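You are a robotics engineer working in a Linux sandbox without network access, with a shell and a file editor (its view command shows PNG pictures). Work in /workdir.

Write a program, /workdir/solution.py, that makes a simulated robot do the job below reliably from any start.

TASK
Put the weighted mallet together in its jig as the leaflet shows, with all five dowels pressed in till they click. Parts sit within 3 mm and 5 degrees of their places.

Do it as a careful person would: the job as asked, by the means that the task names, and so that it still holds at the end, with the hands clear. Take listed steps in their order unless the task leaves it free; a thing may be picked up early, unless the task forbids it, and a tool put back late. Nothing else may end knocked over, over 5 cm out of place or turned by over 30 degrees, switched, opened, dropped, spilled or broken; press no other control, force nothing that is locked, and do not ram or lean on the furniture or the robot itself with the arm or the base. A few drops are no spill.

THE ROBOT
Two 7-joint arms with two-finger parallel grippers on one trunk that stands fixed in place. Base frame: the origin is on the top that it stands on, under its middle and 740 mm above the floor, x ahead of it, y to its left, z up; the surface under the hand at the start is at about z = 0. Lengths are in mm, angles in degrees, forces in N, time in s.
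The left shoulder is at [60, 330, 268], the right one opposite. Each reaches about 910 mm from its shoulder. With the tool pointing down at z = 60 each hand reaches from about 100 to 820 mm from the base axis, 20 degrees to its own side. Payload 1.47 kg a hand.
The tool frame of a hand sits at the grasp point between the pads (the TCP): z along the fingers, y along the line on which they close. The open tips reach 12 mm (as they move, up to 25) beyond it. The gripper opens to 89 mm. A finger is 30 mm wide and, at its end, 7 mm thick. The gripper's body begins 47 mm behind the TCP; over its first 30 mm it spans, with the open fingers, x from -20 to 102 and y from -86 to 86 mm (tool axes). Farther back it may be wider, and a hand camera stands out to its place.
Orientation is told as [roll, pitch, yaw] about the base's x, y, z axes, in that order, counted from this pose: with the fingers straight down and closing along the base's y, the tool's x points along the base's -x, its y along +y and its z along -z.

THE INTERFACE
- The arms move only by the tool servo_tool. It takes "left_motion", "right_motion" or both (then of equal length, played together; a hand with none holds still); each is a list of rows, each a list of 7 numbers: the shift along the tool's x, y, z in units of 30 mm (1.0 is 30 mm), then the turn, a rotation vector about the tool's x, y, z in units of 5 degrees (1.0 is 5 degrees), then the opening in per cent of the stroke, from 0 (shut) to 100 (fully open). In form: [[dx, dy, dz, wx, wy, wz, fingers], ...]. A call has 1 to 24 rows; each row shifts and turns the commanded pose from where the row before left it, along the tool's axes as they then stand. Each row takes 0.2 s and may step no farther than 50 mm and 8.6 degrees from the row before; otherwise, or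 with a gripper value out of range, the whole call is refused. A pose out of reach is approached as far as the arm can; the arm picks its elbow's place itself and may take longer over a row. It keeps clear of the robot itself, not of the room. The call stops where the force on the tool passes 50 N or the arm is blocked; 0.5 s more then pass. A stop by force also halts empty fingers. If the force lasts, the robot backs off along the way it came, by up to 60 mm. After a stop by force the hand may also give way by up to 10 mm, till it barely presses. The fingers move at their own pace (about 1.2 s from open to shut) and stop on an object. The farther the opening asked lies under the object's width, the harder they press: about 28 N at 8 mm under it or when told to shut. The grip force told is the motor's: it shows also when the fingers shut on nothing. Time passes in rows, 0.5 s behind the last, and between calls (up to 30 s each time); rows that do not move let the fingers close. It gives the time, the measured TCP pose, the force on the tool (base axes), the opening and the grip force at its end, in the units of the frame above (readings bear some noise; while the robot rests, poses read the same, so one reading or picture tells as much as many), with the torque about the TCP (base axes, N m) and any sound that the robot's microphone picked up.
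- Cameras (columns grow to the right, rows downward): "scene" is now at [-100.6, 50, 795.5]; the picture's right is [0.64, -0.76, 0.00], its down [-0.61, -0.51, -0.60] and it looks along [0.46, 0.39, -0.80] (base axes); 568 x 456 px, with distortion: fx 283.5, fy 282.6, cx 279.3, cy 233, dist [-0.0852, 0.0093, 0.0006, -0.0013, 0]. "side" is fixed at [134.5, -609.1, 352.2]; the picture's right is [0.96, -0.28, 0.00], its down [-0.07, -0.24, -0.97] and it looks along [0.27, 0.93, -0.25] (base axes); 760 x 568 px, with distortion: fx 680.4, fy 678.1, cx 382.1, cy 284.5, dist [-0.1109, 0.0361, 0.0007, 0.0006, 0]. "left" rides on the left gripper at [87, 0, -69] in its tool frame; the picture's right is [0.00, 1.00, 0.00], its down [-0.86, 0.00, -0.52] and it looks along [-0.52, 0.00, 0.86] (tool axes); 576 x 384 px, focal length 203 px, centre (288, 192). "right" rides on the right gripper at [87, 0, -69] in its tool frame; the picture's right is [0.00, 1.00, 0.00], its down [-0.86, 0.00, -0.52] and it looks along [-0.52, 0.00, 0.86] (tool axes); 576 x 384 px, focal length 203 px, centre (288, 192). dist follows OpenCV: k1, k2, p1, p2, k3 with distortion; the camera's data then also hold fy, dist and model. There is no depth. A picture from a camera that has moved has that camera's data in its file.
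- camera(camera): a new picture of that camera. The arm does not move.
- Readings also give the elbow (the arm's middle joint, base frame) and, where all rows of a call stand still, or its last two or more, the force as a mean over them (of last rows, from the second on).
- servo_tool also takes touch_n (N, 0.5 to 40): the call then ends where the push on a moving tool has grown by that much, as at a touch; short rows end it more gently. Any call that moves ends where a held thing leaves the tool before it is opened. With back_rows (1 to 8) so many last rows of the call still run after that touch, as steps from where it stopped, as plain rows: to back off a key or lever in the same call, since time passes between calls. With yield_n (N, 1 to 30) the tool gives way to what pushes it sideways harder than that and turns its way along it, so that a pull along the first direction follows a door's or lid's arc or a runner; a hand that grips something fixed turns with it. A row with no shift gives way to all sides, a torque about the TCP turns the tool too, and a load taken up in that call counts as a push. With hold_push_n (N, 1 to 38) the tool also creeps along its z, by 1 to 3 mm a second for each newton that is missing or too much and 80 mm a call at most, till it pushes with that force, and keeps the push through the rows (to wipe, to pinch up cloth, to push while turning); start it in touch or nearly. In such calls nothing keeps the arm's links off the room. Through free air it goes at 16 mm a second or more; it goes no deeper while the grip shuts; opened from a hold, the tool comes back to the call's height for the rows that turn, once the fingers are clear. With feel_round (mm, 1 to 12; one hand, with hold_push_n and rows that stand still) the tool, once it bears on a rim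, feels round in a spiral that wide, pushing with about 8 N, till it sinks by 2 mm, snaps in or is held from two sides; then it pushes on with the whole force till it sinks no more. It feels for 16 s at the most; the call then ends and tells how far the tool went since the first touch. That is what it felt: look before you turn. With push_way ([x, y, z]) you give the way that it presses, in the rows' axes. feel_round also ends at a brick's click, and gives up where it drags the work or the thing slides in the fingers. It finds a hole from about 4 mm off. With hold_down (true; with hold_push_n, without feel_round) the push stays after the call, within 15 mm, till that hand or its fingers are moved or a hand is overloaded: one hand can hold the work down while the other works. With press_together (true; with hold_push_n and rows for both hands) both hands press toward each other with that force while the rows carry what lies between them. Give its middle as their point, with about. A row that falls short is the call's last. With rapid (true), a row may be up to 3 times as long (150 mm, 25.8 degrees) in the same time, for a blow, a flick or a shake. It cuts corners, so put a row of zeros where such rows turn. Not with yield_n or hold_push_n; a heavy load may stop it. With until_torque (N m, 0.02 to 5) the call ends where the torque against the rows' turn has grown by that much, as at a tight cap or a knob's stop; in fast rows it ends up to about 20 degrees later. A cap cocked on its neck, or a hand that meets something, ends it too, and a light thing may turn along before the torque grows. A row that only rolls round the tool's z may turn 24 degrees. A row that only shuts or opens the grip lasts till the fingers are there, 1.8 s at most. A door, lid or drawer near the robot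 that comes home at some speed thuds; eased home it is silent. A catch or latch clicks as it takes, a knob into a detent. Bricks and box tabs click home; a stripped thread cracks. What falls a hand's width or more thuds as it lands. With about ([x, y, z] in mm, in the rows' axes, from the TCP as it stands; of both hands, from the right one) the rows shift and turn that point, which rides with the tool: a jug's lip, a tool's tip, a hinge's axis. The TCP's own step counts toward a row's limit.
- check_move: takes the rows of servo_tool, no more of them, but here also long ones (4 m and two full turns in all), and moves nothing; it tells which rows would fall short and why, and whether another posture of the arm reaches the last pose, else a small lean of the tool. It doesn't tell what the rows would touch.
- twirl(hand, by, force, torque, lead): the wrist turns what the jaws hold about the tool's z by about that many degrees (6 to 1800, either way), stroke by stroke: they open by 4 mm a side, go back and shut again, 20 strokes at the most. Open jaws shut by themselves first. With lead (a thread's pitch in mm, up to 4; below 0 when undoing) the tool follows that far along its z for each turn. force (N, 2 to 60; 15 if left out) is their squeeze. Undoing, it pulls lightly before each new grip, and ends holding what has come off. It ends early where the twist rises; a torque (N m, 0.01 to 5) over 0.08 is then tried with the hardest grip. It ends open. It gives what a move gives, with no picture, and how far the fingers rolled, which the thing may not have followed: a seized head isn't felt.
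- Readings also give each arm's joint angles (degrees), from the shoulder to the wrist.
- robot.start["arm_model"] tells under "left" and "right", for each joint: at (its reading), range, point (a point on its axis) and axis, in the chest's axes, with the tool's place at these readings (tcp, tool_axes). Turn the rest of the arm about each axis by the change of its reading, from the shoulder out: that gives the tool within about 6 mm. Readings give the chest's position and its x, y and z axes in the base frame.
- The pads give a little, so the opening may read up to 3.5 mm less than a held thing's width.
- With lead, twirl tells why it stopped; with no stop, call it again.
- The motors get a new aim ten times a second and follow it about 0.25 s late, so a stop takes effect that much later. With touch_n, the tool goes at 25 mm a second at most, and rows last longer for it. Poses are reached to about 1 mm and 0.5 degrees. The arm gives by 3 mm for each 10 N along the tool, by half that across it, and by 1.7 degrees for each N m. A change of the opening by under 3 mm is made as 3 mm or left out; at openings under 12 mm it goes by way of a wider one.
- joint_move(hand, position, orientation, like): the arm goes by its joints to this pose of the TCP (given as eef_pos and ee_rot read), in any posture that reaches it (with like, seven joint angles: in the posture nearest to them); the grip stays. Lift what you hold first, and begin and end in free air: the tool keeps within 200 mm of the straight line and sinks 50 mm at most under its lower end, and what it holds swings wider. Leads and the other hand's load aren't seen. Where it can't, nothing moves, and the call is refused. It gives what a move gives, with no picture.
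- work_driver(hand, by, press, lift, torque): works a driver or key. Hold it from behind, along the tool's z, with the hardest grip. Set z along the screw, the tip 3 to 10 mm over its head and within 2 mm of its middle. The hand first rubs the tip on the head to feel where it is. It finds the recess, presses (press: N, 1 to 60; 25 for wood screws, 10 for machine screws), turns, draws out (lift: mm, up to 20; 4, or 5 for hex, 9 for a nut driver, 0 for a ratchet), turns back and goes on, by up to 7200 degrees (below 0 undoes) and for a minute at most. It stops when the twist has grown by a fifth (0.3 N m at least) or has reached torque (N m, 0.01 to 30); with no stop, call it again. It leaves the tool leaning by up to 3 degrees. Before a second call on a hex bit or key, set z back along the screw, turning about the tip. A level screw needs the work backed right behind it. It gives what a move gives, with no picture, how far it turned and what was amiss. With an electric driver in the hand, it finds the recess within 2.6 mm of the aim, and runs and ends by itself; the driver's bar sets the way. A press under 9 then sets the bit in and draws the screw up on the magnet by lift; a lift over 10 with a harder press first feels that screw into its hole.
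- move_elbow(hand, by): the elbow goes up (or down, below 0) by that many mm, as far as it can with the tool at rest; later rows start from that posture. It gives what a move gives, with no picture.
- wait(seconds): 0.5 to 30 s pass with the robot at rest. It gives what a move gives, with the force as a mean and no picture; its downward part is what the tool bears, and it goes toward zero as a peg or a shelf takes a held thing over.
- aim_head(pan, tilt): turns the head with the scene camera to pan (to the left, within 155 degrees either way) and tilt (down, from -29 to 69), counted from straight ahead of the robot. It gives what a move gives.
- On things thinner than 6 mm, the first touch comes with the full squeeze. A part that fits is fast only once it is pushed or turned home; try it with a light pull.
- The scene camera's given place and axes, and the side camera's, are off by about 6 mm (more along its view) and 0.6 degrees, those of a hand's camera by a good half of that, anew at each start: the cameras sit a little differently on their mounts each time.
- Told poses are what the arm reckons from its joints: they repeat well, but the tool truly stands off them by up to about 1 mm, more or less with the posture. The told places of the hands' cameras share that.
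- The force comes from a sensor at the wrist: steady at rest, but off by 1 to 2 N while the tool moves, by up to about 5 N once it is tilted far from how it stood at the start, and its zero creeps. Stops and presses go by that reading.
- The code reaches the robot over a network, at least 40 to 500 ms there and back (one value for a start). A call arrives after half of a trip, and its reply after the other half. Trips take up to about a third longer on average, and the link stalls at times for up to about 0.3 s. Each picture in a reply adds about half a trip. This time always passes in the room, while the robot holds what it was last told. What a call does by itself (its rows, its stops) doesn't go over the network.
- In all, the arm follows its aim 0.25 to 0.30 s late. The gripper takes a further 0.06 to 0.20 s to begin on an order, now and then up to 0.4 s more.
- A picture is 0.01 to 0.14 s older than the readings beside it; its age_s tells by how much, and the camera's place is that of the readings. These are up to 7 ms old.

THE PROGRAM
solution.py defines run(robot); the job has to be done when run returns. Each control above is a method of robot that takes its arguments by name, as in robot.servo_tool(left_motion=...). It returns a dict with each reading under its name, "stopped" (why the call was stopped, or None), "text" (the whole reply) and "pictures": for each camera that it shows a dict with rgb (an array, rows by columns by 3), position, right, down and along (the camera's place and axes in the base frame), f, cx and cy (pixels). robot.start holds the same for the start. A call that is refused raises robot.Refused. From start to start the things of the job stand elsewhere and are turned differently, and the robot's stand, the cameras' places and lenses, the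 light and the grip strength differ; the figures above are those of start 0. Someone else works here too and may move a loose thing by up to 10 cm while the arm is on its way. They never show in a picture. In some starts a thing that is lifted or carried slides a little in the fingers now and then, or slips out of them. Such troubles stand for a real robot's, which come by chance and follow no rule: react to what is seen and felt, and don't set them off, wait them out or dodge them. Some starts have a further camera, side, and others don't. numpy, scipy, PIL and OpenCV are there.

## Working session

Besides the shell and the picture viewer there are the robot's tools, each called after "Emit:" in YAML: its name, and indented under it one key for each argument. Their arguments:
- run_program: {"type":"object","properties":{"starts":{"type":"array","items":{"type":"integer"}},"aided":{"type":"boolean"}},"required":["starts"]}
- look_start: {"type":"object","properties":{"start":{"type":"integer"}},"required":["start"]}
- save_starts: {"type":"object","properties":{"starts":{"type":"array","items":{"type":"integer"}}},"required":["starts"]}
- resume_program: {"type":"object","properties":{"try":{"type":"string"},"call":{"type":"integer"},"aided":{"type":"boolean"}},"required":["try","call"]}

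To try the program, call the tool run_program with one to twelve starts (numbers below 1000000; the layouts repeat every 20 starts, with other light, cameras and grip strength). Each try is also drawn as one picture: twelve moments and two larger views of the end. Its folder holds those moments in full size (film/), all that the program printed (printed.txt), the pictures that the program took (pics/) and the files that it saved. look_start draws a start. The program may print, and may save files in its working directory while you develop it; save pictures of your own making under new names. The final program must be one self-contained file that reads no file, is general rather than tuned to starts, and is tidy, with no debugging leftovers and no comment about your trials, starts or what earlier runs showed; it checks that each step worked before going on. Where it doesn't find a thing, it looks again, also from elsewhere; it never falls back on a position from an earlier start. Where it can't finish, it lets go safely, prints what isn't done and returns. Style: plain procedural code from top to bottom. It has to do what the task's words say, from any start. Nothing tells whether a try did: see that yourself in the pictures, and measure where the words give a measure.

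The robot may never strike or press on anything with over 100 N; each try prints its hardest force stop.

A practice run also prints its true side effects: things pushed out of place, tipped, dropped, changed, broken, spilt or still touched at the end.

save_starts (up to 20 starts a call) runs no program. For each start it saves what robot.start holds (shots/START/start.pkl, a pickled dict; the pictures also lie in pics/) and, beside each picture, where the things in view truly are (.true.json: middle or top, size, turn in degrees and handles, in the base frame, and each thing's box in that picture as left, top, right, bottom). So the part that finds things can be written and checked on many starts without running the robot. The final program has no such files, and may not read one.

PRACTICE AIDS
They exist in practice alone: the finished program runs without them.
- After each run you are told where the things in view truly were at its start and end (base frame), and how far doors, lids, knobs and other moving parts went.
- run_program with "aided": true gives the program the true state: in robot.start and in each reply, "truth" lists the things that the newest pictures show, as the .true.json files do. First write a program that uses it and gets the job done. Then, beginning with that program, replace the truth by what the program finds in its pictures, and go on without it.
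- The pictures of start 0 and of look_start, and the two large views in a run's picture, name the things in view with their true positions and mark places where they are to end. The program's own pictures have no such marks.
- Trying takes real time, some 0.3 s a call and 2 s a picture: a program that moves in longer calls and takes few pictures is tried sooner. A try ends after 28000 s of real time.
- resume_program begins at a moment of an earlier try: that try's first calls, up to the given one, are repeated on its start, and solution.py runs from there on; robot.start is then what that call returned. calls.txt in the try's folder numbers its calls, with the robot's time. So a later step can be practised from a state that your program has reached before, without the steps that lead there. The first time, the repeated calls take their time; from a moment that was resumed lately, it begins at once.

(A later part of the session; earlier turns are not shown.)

Emit:
run_program:
  starts: [200,221,242,263,284,305,326,347,368,389]
  aided: false

```text
start 200: the program ran to its end; ended at 760 s after 466 calls; force stops 0; side effects: none; picture: runs/022_start200/film.png
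truly, at the start (base frame, mm): marked cheek middle [168.0, 526.0, 9.0], turned 22.0 degrees; mallet handle middle [319.0, 396.0, 11.0], turned -91.0 degrees; red cheek middle [543.0, 465.0, 9.0], turned -174.0 degrees; core block middle [228.0, 48.0, 11.0], turned -129.0 degrees; brass weight middle [168.0, 139.0, 11.0], turned -4.0 degrees; core block middle [334.0, -29.0, 11.0], turned 80.0 degrees; brass weight middle [517.0, 70.0, 11.0], turned 36.0 degrees; dowel middle [308.0, 112.0, 31.0], turned -90.0 degrees; dowel middle [344.0, 68.0, 31.0], turned -90.0 degrees; dowel middle [380.0, 112.0, 31.0], turned -90.0 degrees; dowel middle [416.0, 68.0, 31.0], turned -90.0 degrees; dowel middle [452.0, 112.0, 31.0], turned -90.0 degrees; leaflet middle [669.0, 187.0, 133.0], turned -92.0 degrees; vice screw middle [376.0, -151.0, 18.0], turned -89.0 degrees; vice screw middle [376.0, -221.0, 18.0], turned -91.0 degrees; vice screw middle [376.0, -286.0, 18.0], turned -88.0 degrees
truly, at the end (base frame, mm): marked cheek middle [466.0, 251.0, 17.0], turned 90.0 degrees; mallet handle middle [371.0, 250.0, 37.0], turned -90.0 degrees; red cheek middle [466.0, 251.0, 57.0], turned -90.0 degrees; core block middle [466.0, 292.0, 37.0], turned -90.0 degrees; brass weight middle [466.0, 292.0, 37.0], turned -8.0 degrees; core block middle [466.0, 210.0, 37.0], turned 90.0 degrees; brass weight middle [466.0, 210.0, 37.0], turned 30.0 degrees; dowel middle [446.0, 291.0, 39.0], turned -78.0 degrees; dowel middle [446.0, 209.0, 40.0], turned -78.0 degrees; dowel middle [466.0, 250.0, 39.0], turned -91.0 degrees; dowel middle [485.0, 291.0, 39.0], turned -78.0 degrees; dowel middle [485.0, 209.0, 39.0], turned -90.0 degrees; leaflet middle [669.0, 187.0, 133.0],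 turned -92.0 degrees; vice screw middle [376.0, -286.0, 18.0], turned -88.0 degrees; vice screw middle [376.0, -221.0, 18.0], turned -91.0 degrees; padauk socket knob middle [365.0, -632.0, 17.0], turned -68.0 degrees
The mallet is put together.

start 221: the program ran to its end; ended at 704 s after 463 calls; force stops 0; side effects: none; picture: runs/022_start221/film.png
truly, at the start (base frame, mm): marked cheek middle [256.0, 422.0, 9.0], turned -132.0 degrees; mallet handle middle [349.0, 281.0, 11.0], turned -91.0 degrees; red cheek middle [411.0, 411.0, 9.0], turned -54.0 degrees; core block middle [209.0, -153.0, 11.0], turned -171.0 degrees; brass weight middle [369.0, -91.0, 11.0], turned 90.0 degrees; core block middle [233.0, 0.0, 11.0], turned 3.0 degrees; brass weight middle [366.0, -155.0, 11.0], turned 89.0 degrees; dowel middle [308.0, 12.0, 31.0], turned -90.0 degrees; dowel middle [344.0, -32.0, 31.0], turned -90.0 degrees; dowel middle [380.0, 12.0, 31.0], turned -90.0 degrees; dowel middle [416.0, -32.0, 31.0], turned -90.0 degrees; dowel middle [452.0, 12.0, 31.0], turned -90.0 degrees; vice screw middle [376.0, -251.0, 18.0], turned -89.0 degrees; vice screw middle [376.0, -321.0, 18.0], turned -91.0 degrees; leaflet middle [669.0, 73.0, 133.0], turned -87.0 degrees; vice screw middle [376.0, -386.0, 18.0], turned -88.0 degrees
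truly, at the end (base frame, mm): marked cheek middle [465.0, 149.0, 17.0], turned -90.0 degrees; mallet handle middle [371.0, 150.0, 37.0], turned -90.0 degrees; red cheek middle [465.0, 150.0, 57.0], turned 90.0 degrees; core block middle [466.0, 191.0, 37.0], turned -90.0 degrees; brass weight middle [466.0, 109.0, 37.0], turned 91.0 degrees; core block middle [466.0, 109.0, 37.0], turned 90.0 degrees; brass weight middle [465.0, 191.0, 37.0], turned 88.0 degrees; dowel middle [446.0, 190.0, 39.0], turned -78.0 degrees; dowel middle [446.0, 108.0, 39.0], turned -81.0 degrees; dowel middle [465.0, 149.0, 39.0], turned -76.0 degrees; dowel middle [485.0, 190.0, 39.0], turned -89.0 degrees; dowel middle [485.0, 108.0, 38.0], turned -81.0 degrees; leaflet middle [669.0, 73.0, 133.0], turned -87.0 degrees; vice screw middle [376.0, -386.0, 18.0], turned -88.0 degrees; vice screw middle [376.0, -321.0, 18.0], turned -91.0 degrees; vice screw middle [376.0, -251.0, 18.0], turned -89.0 degrees
The mallet is put together.

start 242: the program ran to its end; ended at 757 s after 471 calls; force stops 0; side effects: none; picture: runs/022_start242/film.png
truly, at the start (base frame, mm): marked cheek middle [121.0, 613.0, 9.0], turned -130.0 degrees; mallet handle middle [261.0, 489.0, 11.0], turned -85.0 degrees; red cheek middle [396.0, 596.0, 9.0], turned 153.0 degrees; core block middle [264.0, 105.0, 11.0], turned -23.0 degrees; brass weight middle [223.0, 196.0, 11.0], turned 105.0 degrees; core block middle [458.0, 67.0, 11.0], turned 140.0 degrees; brass weight middle [501.0, 252.0, 11.0], turned 93.0 degrees; dowel middle [308.0, 212.0, 31.0], turned -90.0 degrees; dowel middle [344.0, 168.0, 31.0], turned -90.0 degrees; dowel middle [380.0, 212.0, 31.0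], turned -90.0 degrees; dowel middle [416.0, 168.0, 31.0], turned -90.0 degrees; dowel middle [452.0, 212.0, 31.0], turned -90.0 degrees; vice screw middle [376.0, -51.0, 18.0], turned -89.0 degrees; vice screw middle [376.0, -121.0, 18.0], turned -91.0 degrees; vice screw middle [376.0, -186.0, 18.0], turned -88.0 degrees; leaflet middle [663.0, 420.0, 133.0], turned -94.0 degrees
truly, at the end (base frame, mm): marked cheek middle [465.0, 351.0, 17.0], turned -90.0 degrees; mallet handle middle [370.0, 350.0, 37.0], turned -90.0 degrees; red cheek middle [464.0, 351.0, 57.0], turned -89.0 degrees; core block middle [464.0, 392.0, 37.0], turned 91.0 degrees; brass weight middle [463.0, 392.0, 37.0], turned 101.0 degrees; core block middle [465.0, 310.0, 37.0], turned -89.0 degrees; brass weight middle [464.0, 310.0, 37.0], turned -174.0 degrees; dowel middle [444.0, 391.0, 39.0], turned -87.0 degrees; dowel middle [445.0, 310.0, 39.0], turned -77.0 degrees; dowel middle [464.0, 351.0, 39.0], turned -89.0 degrees; dowel middle [484.0, 392.0, 39.0], turned -78.0 degrees; dowel middle [484.0, 310.0, 38.0], turned -80.0 degrees; leaflet middle [663.0, 420.0, 133.0], turned -94.0 degrees; padauk socket knob middle [365.0, -532.0, 17.0], turned -68.0 degrees; vice screw middle [376.0, -186.0, 18.0], turned -88.0 degrees; walnut socket knob middle [365.0, -668.0, 17.0], turned -79.0 degrees
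The mallet is put together.

start 263: the program ran to its end; ended at 856 s after 489 calls; force stops 0; side effects: none; picture: runs/022_start263/film.png
truly, at the start (base frame, mm): marked cheek middle [136.0, 576.0, 9.0], turned 6.0 degrees; mallet handle middle [374.0, 549.0, 11.0], turned -93.0 degrees; red cheek middle [321.0, 681.0, 9.0], turned -101.0 degrees; core block middle [278.0, 67.0, 11.0], turned -166.0 degrees; brass weight middle [169.0, 205.0, 11.0], turned 49.0 degrees; core block middle [464.0, 273.0, 11.0], turned 68.0 degrees; brass weight middle [443.0, 99.0, 11.0], turned -22.0 degrees; dowel middle [258.0, 262.0, 31.0], turned -90.0 degrees; dowel middle [294.0, 218.0, 31.0], turned -90.0 degrees; dowel middle [330.0, 262.0, 31.0], turned -90.0 degrees; dowel middle [366.0, 218.0, 31.0], turned -90.0 degrees; dowel middle [402.0, 262.0, 31.0], turned -90.0 degrees; vice screw middle [326.0, -1.0, 18.0], turned -89.0 degrees; vice screw middle [326.0, -71.0, 18.0], turned -91.0 degrees; leaflet middle [620.0, 422.0, 133.0], turned -90.0 degrees; vice screw middle [326.0, -136.0, 18.0], turned -88.0 degrees
truly, at the end (base frame, mm): marked cheek middle [415.0, 400.0, 17.0], turned 90.0 degrees; mallet handle middle [321.0, 400.0, 37.0], turned -90.0 degrees; red cheek middle [415.0, 400.0, 57.0], turned -89.0 degrees; core block middle [415.0, 441.0, 37.0], turned -90.0 degrees; brass weight middle [415.0, 442.0, 37.0], turned -120.0 degrees; core block middle [415.0, 359.0, 37.0], turned 90.0 degrees; brass weight middle [415.0, 359.0, 37.0], turned -20.0 degrees; dowel middle [395.0, 441.0, 39.0], turned -81.0 degrees; dowel middle [396.0, 359.0, 38.0], turned -77.0 degrees; dowel middle [415.0, 400.0, 39.0],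 turned -90.0 degrees; dowel middle [434.0, 441.0, 38.0], turned 150.0 degrees; dowel middle [435.0, 359.0, 38.0], turned -79.0 degrees; leaflet middle [620.0, 422.0, 133.0], turned -90.0 degrees; padauk socket knob middle [315.0, -482.0, 17.0], turned -68.0 degrees; walnut socket knob middle [315.0, -618.0, 17.0], turned -79.0 degrees; leaflet middle [624.0, -310.0, 133.0], turned -90.0 degrees
Trying again, as the dowel slipped out of the fingers.
The mallet is put together.

start 284: the program ran to its end; ended at 705 s after 467 calls; force stops 0; side effects: none; picture: runs/022_start284/film.png
truly, at the start (base frame, mm): marked cheek middle [287.0, 393.0, 9.0], turned -144.0 degrees; mallet handle middle [347.0, 280.0, 11.0], turned -86.0 degrees; red cheek middle [443.0, 397.0, 9.0], turned -131.0 degrees; core block middle [246.0, -87.0, 11.0], turned 91.0 degrees; brass weight middle [80.0, -61.0, 11.0], turned 179.0 degrees; core block middle [520.0, -142.0, 11.0], turned -114.0 degrees; brass weight middle [165.0, -65.0, 11.0], turned 107.0 degrees; dowel middle [308.0, 12.0, 31.0], turned -90.0 degrees; dowel middle [344.0, -32.0, 31.0], turned -90.0 degrees; dowel middle [380.0, 12.0, 31.0], turned -90.0 degrees; dowel middle [416.0, -32.0, 31.0], turned -90.0 degrees; dowel middle [452.0, 12.0, 31.0], turned -90.0 degrees; leaflet middle [656.0, 132.0, 133.0], turned -92.0 degrees; vice screw middle [376.0, -251.0, 18.0], turned -89.0 degrees; vice screw middle [376.0, -321.0, 18.0], turned -91.0 degrees; vice screw middle [376.0, -386.0, 18.0], turned -88.0 degrees
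truly, at the end (base frame, mm): marked cheek middle [466.0, 150.0, 17.0], turned -90.0 degrees; mallet handle middle [371.0, 150.0, 37.0], turned -90.0 degrees; red cheek middle [466.0, 150.0, 57.0], turned -90.0 degrees; core block middle [466.0, 191.0, 37.0], turned -91.0 degrees; brass weight middle [466.0, 191.0, 37.0], turned 178.0 degrees; core block middle [465.0, 109.0, 37.0], turned -91.0 degrees; brass weight middle [465.0, 109.0, 37.0], turned 98.0 degrees; dowel middle [447.0, 191.0, 40.0], turned -76.0 degrees; dowel middle [446.0, 109.0, 39.0], turned -89.0 degrees; dowel middle [466.0, 150.0, 39.0], turned -77.0 degrees; dowel middle [486.0, 191.0, 39.0], turned -89.0 degrees; dowel middle [485.0, 109.0, 39.0], turned -89.0 degrees; leaflet middle [656.0, 132.0, 133.0], turned -92.0 degrees; vice screw middle [376.0, -386.0, 18.0], turned -88.0 degrees; vice screw middle [376.0, -321.0, 18.0], turned -91.0 degrees; vice screw middle [376.0, -251.0, 18.0], turned -89.0 degrees
The mallet is put together.

start 305: the program ran to its end; ended at 1062 s after 543 calls; force stops 0; side effects: none; picture: runs/022_start305/film.png
truly, at the start (base frame, mm): marked cheek middle [213.0, 362.0, 9.0], turned -54.0 degrees; mallet handle middle [329.0, 242.0, 11.0], turned -93.0 degrees; red cheek middle [449.0, 376.0, 9.0], turned -90.0 degrees; core block middle [98.0, -188.0, 11.0], turned 160.0 degrees; brass weight middle [461.0, -37.0, 11.0], turned 1.0 degrees; core block middle [538.0, -184.0, 11.0], turned -159.0 degrees; brass weight middle [437.0, -109.0, 11.0], turned -121.0 degrees; dowel middle [258.0, -38.0, 31.0], turned -90.0 degrees; dowel middle [294.0, -82.0, 31.0], turned -90.0 degrees; dowel middle [330.0, -38.0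, 31.0], turned -90.0 degrees; dowel middle [366.0, -82.0, 31.0], turned -90.0 degrees; dowel middle [402.0, -38.0, 31.0], turned -90.0 degrees; leaflet middle [601.0, 84.0, 133.0], turned -93.0 degrees; vice screw middle [326.0, -301.0, 18.0], turned -89.0 degrees; vice screw middle [326.0, -371.0, 18.0], turned -91.0 degrees; vice screw middle [326.0, -436.0, 18.0], turned -88.0 degrees
truly, at the end (base frame, mm): marked cheek middle [415.0, 100.0, 17.0], turned 90.0 degrees; mallet handle middle [321.0, 101.0, 37.0], turned -90.0 degrees; red cheek middle [415.0, 99.0, 57.0], turned 90.0 degrees; core block middle [416.0, 141.0, 37.0], turned 90.0 degrees; brass weight middle [414.0, 59.0, 37.0], turned -42.0 degrees; core block middle [415.0, 59.0, 37.0], turned 90.0 degrees; brass weight middle [415.0, 141.0, 37.0], turned -98.0 degrees; dowel middle [396.0, 141.0, 39.0], turned -78.0 degrees; dowel middle [395.0, 59.0, 39.0], turned -86.0 degrees; dowel middle [415.0, 100.0, 39.0], turned -90.0 degrees; dowel middle [435.0, 141.0, 39.0], turned -89.0 degrees; dowel middle [434.0, 59.0, 39.0], turned -78.0 degrees; leaflet middle [601.0, 84.0, 133.0], turned -93.0 degrees; vice screw middle [326.0, -436.0, 18.0], turned -88.0 degrees; vice screw middle [326.0, -371.0, 18.0], turned -91.0 degrees; vice screw middle [326.0, -301.0, 18.0], turned -89.0 degrees
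Trying again, as the fingers did not get down to the marked cheek.
The mallet is put together.

start 326: the program ran to its end; ended at 941 s after 624 calls; force stops 0; side effects: none; picture: runs/022_start326/film.png
truly, at the start (base frame, mm): marked cheek middle [193.0, 530.0, 9.0], turned 15.0 degrees; mallet handle middle [183.0, 254.0, 11.0], turned 0.0 degrees; red cheek middle [369.0, 561.0, 9.0], turned 12.0 degrees; core block middle [324.0, 72.0, 11.0], turned 101.0 degrees; brass weight middle [247.0, 67.0, 11.0], turned -114.0 degrees; core block middle [438.0, 51.0, 11.0], turned -131.0 degrees; brass weight middle [238.0, 247.0, 11.0], turned 61.0 degrees; dowel middle [308.0, 212.0, 31.0], turned -90.0 degrees; dowel middle [344.0, 168.0, 31.0], turned -90.0 degrees; dowel middle [380.0, 212.0, 31.0], turned -90.0 degrees; dowel middle [416.0, 168.0, 31.0], turned -90.0 degrees; dowel middle [452.0, 212.0, 31.0], turned -90.0 degrees; vice screw middle [376.0, -51.0, 18.0], turned -89.0 degrees; vice screw middle [376.0, -121.0, 18.0], turned -91.0 degrees; vice screw middle [376.0, -186.0, 18.0], turned -88.0 degrees; leaflet middle [639.0, 284.0, 133.0], turned -93.0 degrees
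truly, at the end (base frame, mm): marked cheek middle [465.0, 349.0, 17.0], turned 90.0 degrees; mallet handle middle [371.0, 349.0, 37.0], turned -90.0 degrees; red cheek middle [466.0, 349.0, 57.0], turned 91.0 degrees; core block middle [466.0, 390.0, 37.0], turned 91.0 degrees; brass weight middle [466.0, 308.0, 37.0], turned -115.0 degrees; core block middle [466.0, 308.0, 37.0], turned -90.0 degrees; brass weight middle [466.0, 391.0, 37.0], turned 143.0 degrees; dowel middle [446.0, 390.0, 39.0], turned -77.0 degrees; dowel middle [446.0, 308.0, 39.0], turned -88.0 degrees; dowel middle [465.0, 349.0, 39.0], turned 176.0 degrees; dowel middle [485.0, 391.0, 39.0], turned -89.0 degrees; dowel middle [485.0, 309.0, 39.0], turned -89.0 degrees; leaflet middle [639.0, 284.0, 133.0], turned -93.0 degrees; padauk socket knob middle [365.0, -532.0, 17.0], turned -68.0 degrees; vice screw middle [376.0, -186.0, 18.0], turned -88.0 degrees; walnut socket knob middle [365.0, -668.0, 17.0], turned -79.0 degrees
Trying again, as the dowel slipped out of the fingers.
Trying again, as joint_move was refused: it found no way there; nothing moved.
Trying again, as joint_move was refused: it found no way there; nothing moved.
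Trying again, as the block slipped out of the fingers.
Trying again, as the red cheek slipped out of the fingers.
The mallet is put together.

start 347: the program ran to its end; ended at 752 s after 457 calls; force stops 0; side effects: none; picture: runs/022_start347/film.png
truly, at the start (base frame, mm): marked cheek middle [137.0, 528.0, 9.0], turned -58.0 degrees; mallet handle middle [411.0, 512.0, 11.0], turned -98.0 degrees; red cheek middle [400.0, 635.0, 9.0], turned -125.0 degrees; core block middle [181.0, 236.0, 11.0], turned 92.0 degrees; brass weight middle [501.0, 210.0, 11.0], turned -10.0 degrees; core block middle [292.0, 100.0, 11.0], turned 126.0 degrees; brass weight middle [182.0, 36.0, 11.0], turned -40.0 degrees; dowel middle [308.0, 212.0, 31.0], turned -90.0 degrees; dowel middle [344.0, 168.0, 31.0], turned -90.0 degrees; dowel middle [380.0, 212.0, 31.0], turned -90.0 degrees; dowel middle [416.0, 168.0, 31.0], turned -90.0 degrees; dowel middle [452.0, 212.0, 31.0], turned -90.0 degrees; vice screw middle [376.0, -51.0, 18.0], turned -89.0 degrees; vice screw middle [376.0, -121.0, 18.0], turned -91.0 degrees; leaflet middle [672.0, 414.0, 133.0], turned -88.0 degrees; vice screw middle [376.0, -186.0, 18.0], turned -88.0 degrees
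truly, at the end (base frame, mm): marked cheek middle [464.0, 350.0, 17.0], turned 90.0 degrees; mallet handle middle [370.0, 349.0, 37.0], turned -90.0 degrees; red cheek middle [464.0, 350.0, 57.0], turned -90.0 degrees; core block middle [464.0, 391.0, 37.0], turned -90.0 degrees; brass weight middle [464.0, 309.0, 37.0], turned -14.0 degrees; core block middle [464.0, 309.0, 37.0], turned -90.0 degrees; brass weight middle [464.0, 391.0, 37.0], turned -30.0 degrees; dowel middle [445.0, 390.0, 39.0], turned -78.0 degrees; dowel middle [445.0, 309.0, 39.0], turned -90.0 degrees; dowel middle [465.0, 350.0, 38.0], turned -89.0 degrees; dowel middle [484.0, 391.0, 38.0], turned -75.0 degrees; dowel middle [484.0, 309.0, 38.0], turned -90.0 degrees; leaflet middle [672.0, 414.0, 133.0], turned -88.0 degrees; padauk socket knob middle [365.0, -532.0, 17.0], turned -68.0 degrees; vice screw middle [376.0, -186.0, 18.0], turned -88.0 degrees; walnut socket knob middle [365.0, -668.0, 17.0], turned -79.0 degrees
The mallet is put together.

start 368: the program ran to its end; ended at 906 s after 534 calls; force stops 0; side effects: none; picture: runs/022_start368/film.png
truly, at the start (base frame, mm): marked cheek middle [162.0, 474.0, 9.0], turned 44.0 degrees; mallet handle middle [391.0, 414.0, 11.0], turned -94.0 degrees; red cheek middle [434.0, 518.0, 9.0], turned 26.0 degrees; core block middle [162.0, 73.0, 11.0], turned 90.0 degrees; brass weight middle [327.0, -30.0, 11.0], turned -71.0 degrees; core block middle [572.0, 50.0, 11.0], turned 132.0 degrees; brass weight middle [500.0, 106.0, 11.0], turned 62.0 degrees; dowel middle [308.0, 112.0, 31.0], turned -90.0 degrees; dowel middle [344.0, 68.0, 31.0], turned -90.0 degrees; dowel middle [380.0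, 112.0, 31.0], turned -90.0 degrees; dowel middle [416.0, 68.0, 31.0], turned -90.0 degrees; dowel middle [452.0, 112.0, 31.0], turned -90.0 degrees; leaflet middle [655.0, 333.0, 133.0], turned -94.0 degrees; vice screw middle [376.0, -151.0, 18.0], turned -89.0 degrees; vice screw middle [376.0, -221.0, 18.0], turned -91.0 degrees
truly, at the end (base frame, mm): marked cheek middle [465.0, 250.0, 17.0], turned 90.0 degrees; mallet handle middle [370.0, 250.0, 37.0], turned -90.0 degrees; red cheek middle [465.0, 250.0, 57.0], turned 90.0 degrees; core block middle [465.0, 292.0, 37.0], turned -90.0 degrees; brass weight middle [465.0, 291.0, 37.0], turned -74.0 degrees; core block middle [465.0, 210.0, 37.0], turned 90.0 degrees; brass weight middle [464.0, 210.0, 37.0], turned 54.0 degrees; dowel middle [445.0, 291.0, 39.0], turned -89.0 degrees; dowel middle [445.0, 209.0, 39.0], turned -80.0 degrees; dowel middle [465.0, 250.0, 39.0], turned -81.0 degrees; dowel middle [484.0, 292.0, 39.0], turned 106.0 degrees; dowel middle [485.0, 210.0, 38.0], turned -79.0 degrees; leaflet middle [660.0, 333.0, 133.0], turned -93.0 degrees; vice screw middle [376.0, -286.0, 18.0], turned -88.0 degrees; vice screw middle [376.0, -221.0, 18.0], turned -91.0 degrees; padauk socket knob middle [365.0, -632.0, 17.0], turned -68.0 degrees
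Trying again, as the part met something on the way to its place.
Trying again, as the dowel is not where it was.
The mallet is put together.

start 389: the program ran to its end; ended at 714 s after 474 calls; force stops 0; side effects: none; picture: runs/022_start389/film.png
truly, at the start (base frame, mm): marked cheek middle [232.0, 488.0, 9.0], turned 155.0 degrees; mallet handle middle [349.0, 384.0, 11.0], turned -87.0 degrees; red cheek middle [491.0, 524.0, 9.0], turned -80.0 degrees; core block middle [318.0, -8.0, 11.0], turned 126.0 degrees; brass weight middle [217.0, -11.0, 11.0], turned -167.0 degrees; core block middle [583.0, -19.0, 11.0], turned -45.0 degrees; brass weight middle [539.0, 60.0, 11.0], turned 36.0 degrees; dowel middle [308.0, 112.0, 31.0], turned -90.0 degrees; dowel middle [344.0, 68.0, 31.0], turned -90.0 degrees; dowel middle [380.0, 112.0, 31.0], turned -90.0 degrees; dowel middle [416.0, 68.0, 31.0], turned -90.0 degrees; dowel middle [452.0, 112.0, 31.0], turned -90.0 degrees; leaflet middle [666.0, 340.0, 133.0], turned -94.0 degrees; vice screw middle [376.0, -151.0, 18.0], turned -89.0 degrees; vice screw middle [376.0, -221.0, 18.0], turned -91.0 degrees; vice screw middle [376.0, -286.0, 18.0], turned -88.0 degrees
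truly, at the end (base frame, mm): marked cheek middle [465.0, 250.0, 17.0], turned -90.0 degrees; mallet handle middle [371.0, 250.0, 37.0], turned -90.0 degrees; red cheek middle [465.0, 250.0, 57.0], turned 90.0 degrees; core block middle [466.0, 291.0, 37.0], turned -90.0 degrees; brass weight middle [465.0, 291.0, 37.0], turned -172.0 degrees; core block middle [466.0, 209.0, 37.0], turned 90.0 degrees; brass weight middle [466.0, 209.0, 37.0], turned 33.0 degrees; dowel middle [446.0, 291.0, 38.0], turned -79.0 degrees; dowel middle [446.0, 209.0, 39.0], turned -89.0 degrees; dowel middle [465.0, 250.0, 39.0], turned -90.0 degrees; dowel middle [485.0, 291.0, 38.0], turned -80.0 degrees; dowel middle [485.0, 209.0, 39.0], turned -90.0 degrees; leaflet middle [666.0, 340.0, 133.0], turned -94.0 degrees; vice screw middle [376.0, -286.0, 18.0], turned -88.0 degrees; vice screw middle [376.0, -221.0, 18.0], turned -91.0 degrees; padauk socket knob middle [365.0, -632.0, 17.0], turned -68.0 degrees
The mallet is put together.
```

View /workdir/runs/022_start368/film.png

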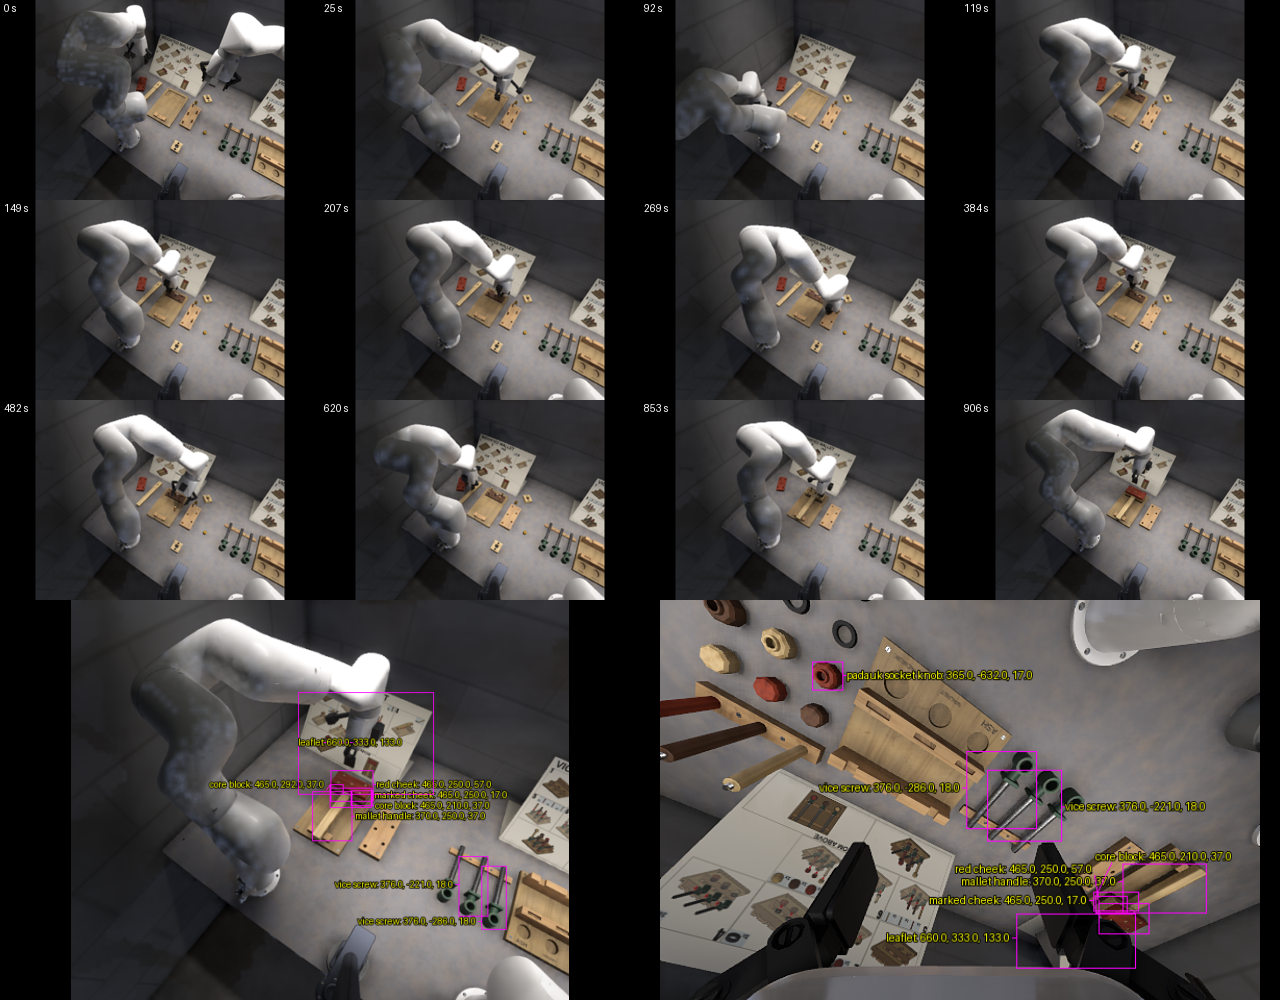

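```bash
cd /workdir; ls runs/022_start368 | head; cat runs/022_start368/printed.txt; wc -l runs/022_start368/calls.txt; head -c 1500 runs/022_start368/calls.txt
```

```text
calls.txt
film
film.png
pics
printed.txt
solution.py
Trying again, as the part met something on the way to its place.
Trying again, as the dowel is not where it was.
The mallet is put together.
534 runs/022_start368/calls.txt
1 5.8 s joint_move
2 8.4 s joint_move
3 11.0 s joint_move
4 12.8 s joint_move
5 14.5 s joint_move
6 15.7 s wait
7 15.9 s camera
8 18.9 s joint_move
9 20.1 s wait
10 20.4 s camera
11 23.4 s joint_move
12 24.6 s wait
13 24.9 s camera
14 33.0 s joint_move
15 35.9 s joint_move
16 37.1 s wait
17 37.3 s camera
18 39.8 s joint_move
19 41.0 s wait
20 41.2 s camera
21 43.0 s joint_move
22 44.2 s wait
23 44.5 s camera
24 48.1 s joint_move
25 50.6 s joint_move
26 51.8 s wait
27 52.1 s camera
28 53.8 s joint_move
29 55.3 s joint_move
30 56.5 s wait
31 56.7 s camera
32 84.3 s joint_move
33 85.5 s wait
34 85.7 s camera
35 88.0 s servo_tool
36 89.2 s servo_tool
37 92.3 s servo_tool
38 94.4 s servo_tool
39 96.2 s servo_tool
40 98.8 s joint_move
41 100.6 s joint_move
42 101.8 s wait
43 102.0 s camera
44 107.0 s servo_tool
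45 108.2 s wait
46 108.4 s camera
47 109.9 s servo_tool
48 111.2 s wait
49 111.4 s camera
50 112.9 s servo_tool
51 114.9 s servo_tool
52 116.2 s servo_tool
53 118.0 s servo_tool
54 119.2 s servo_tool
55 120.5 s servo_tool
56 121.5 s servo_tool
57 122.7 s wait
58 122.9 s camera
59 125.2 s joint_move
60 126.4 s wait
61 126.6 s camera
62 129.2 s servo_tool
63 130.2 s servo_tool
64 133.3 s servo_tool
65 134.9 s servo_tool
66 136.4 s servo_tool
67 138.9 s joint_move
68 140.2 s wait
69 140.4 s camera
70 144.4 s servo_tool
71 145.6 s wait
72 145.8 s camera
73 147.3 s servo_tool
74 149.4 s servo_tool
75 153.6 s servo_tool
76 154.5 s servo_tool
77 155.5 s servo_tool
78 156.6 s servo_
```

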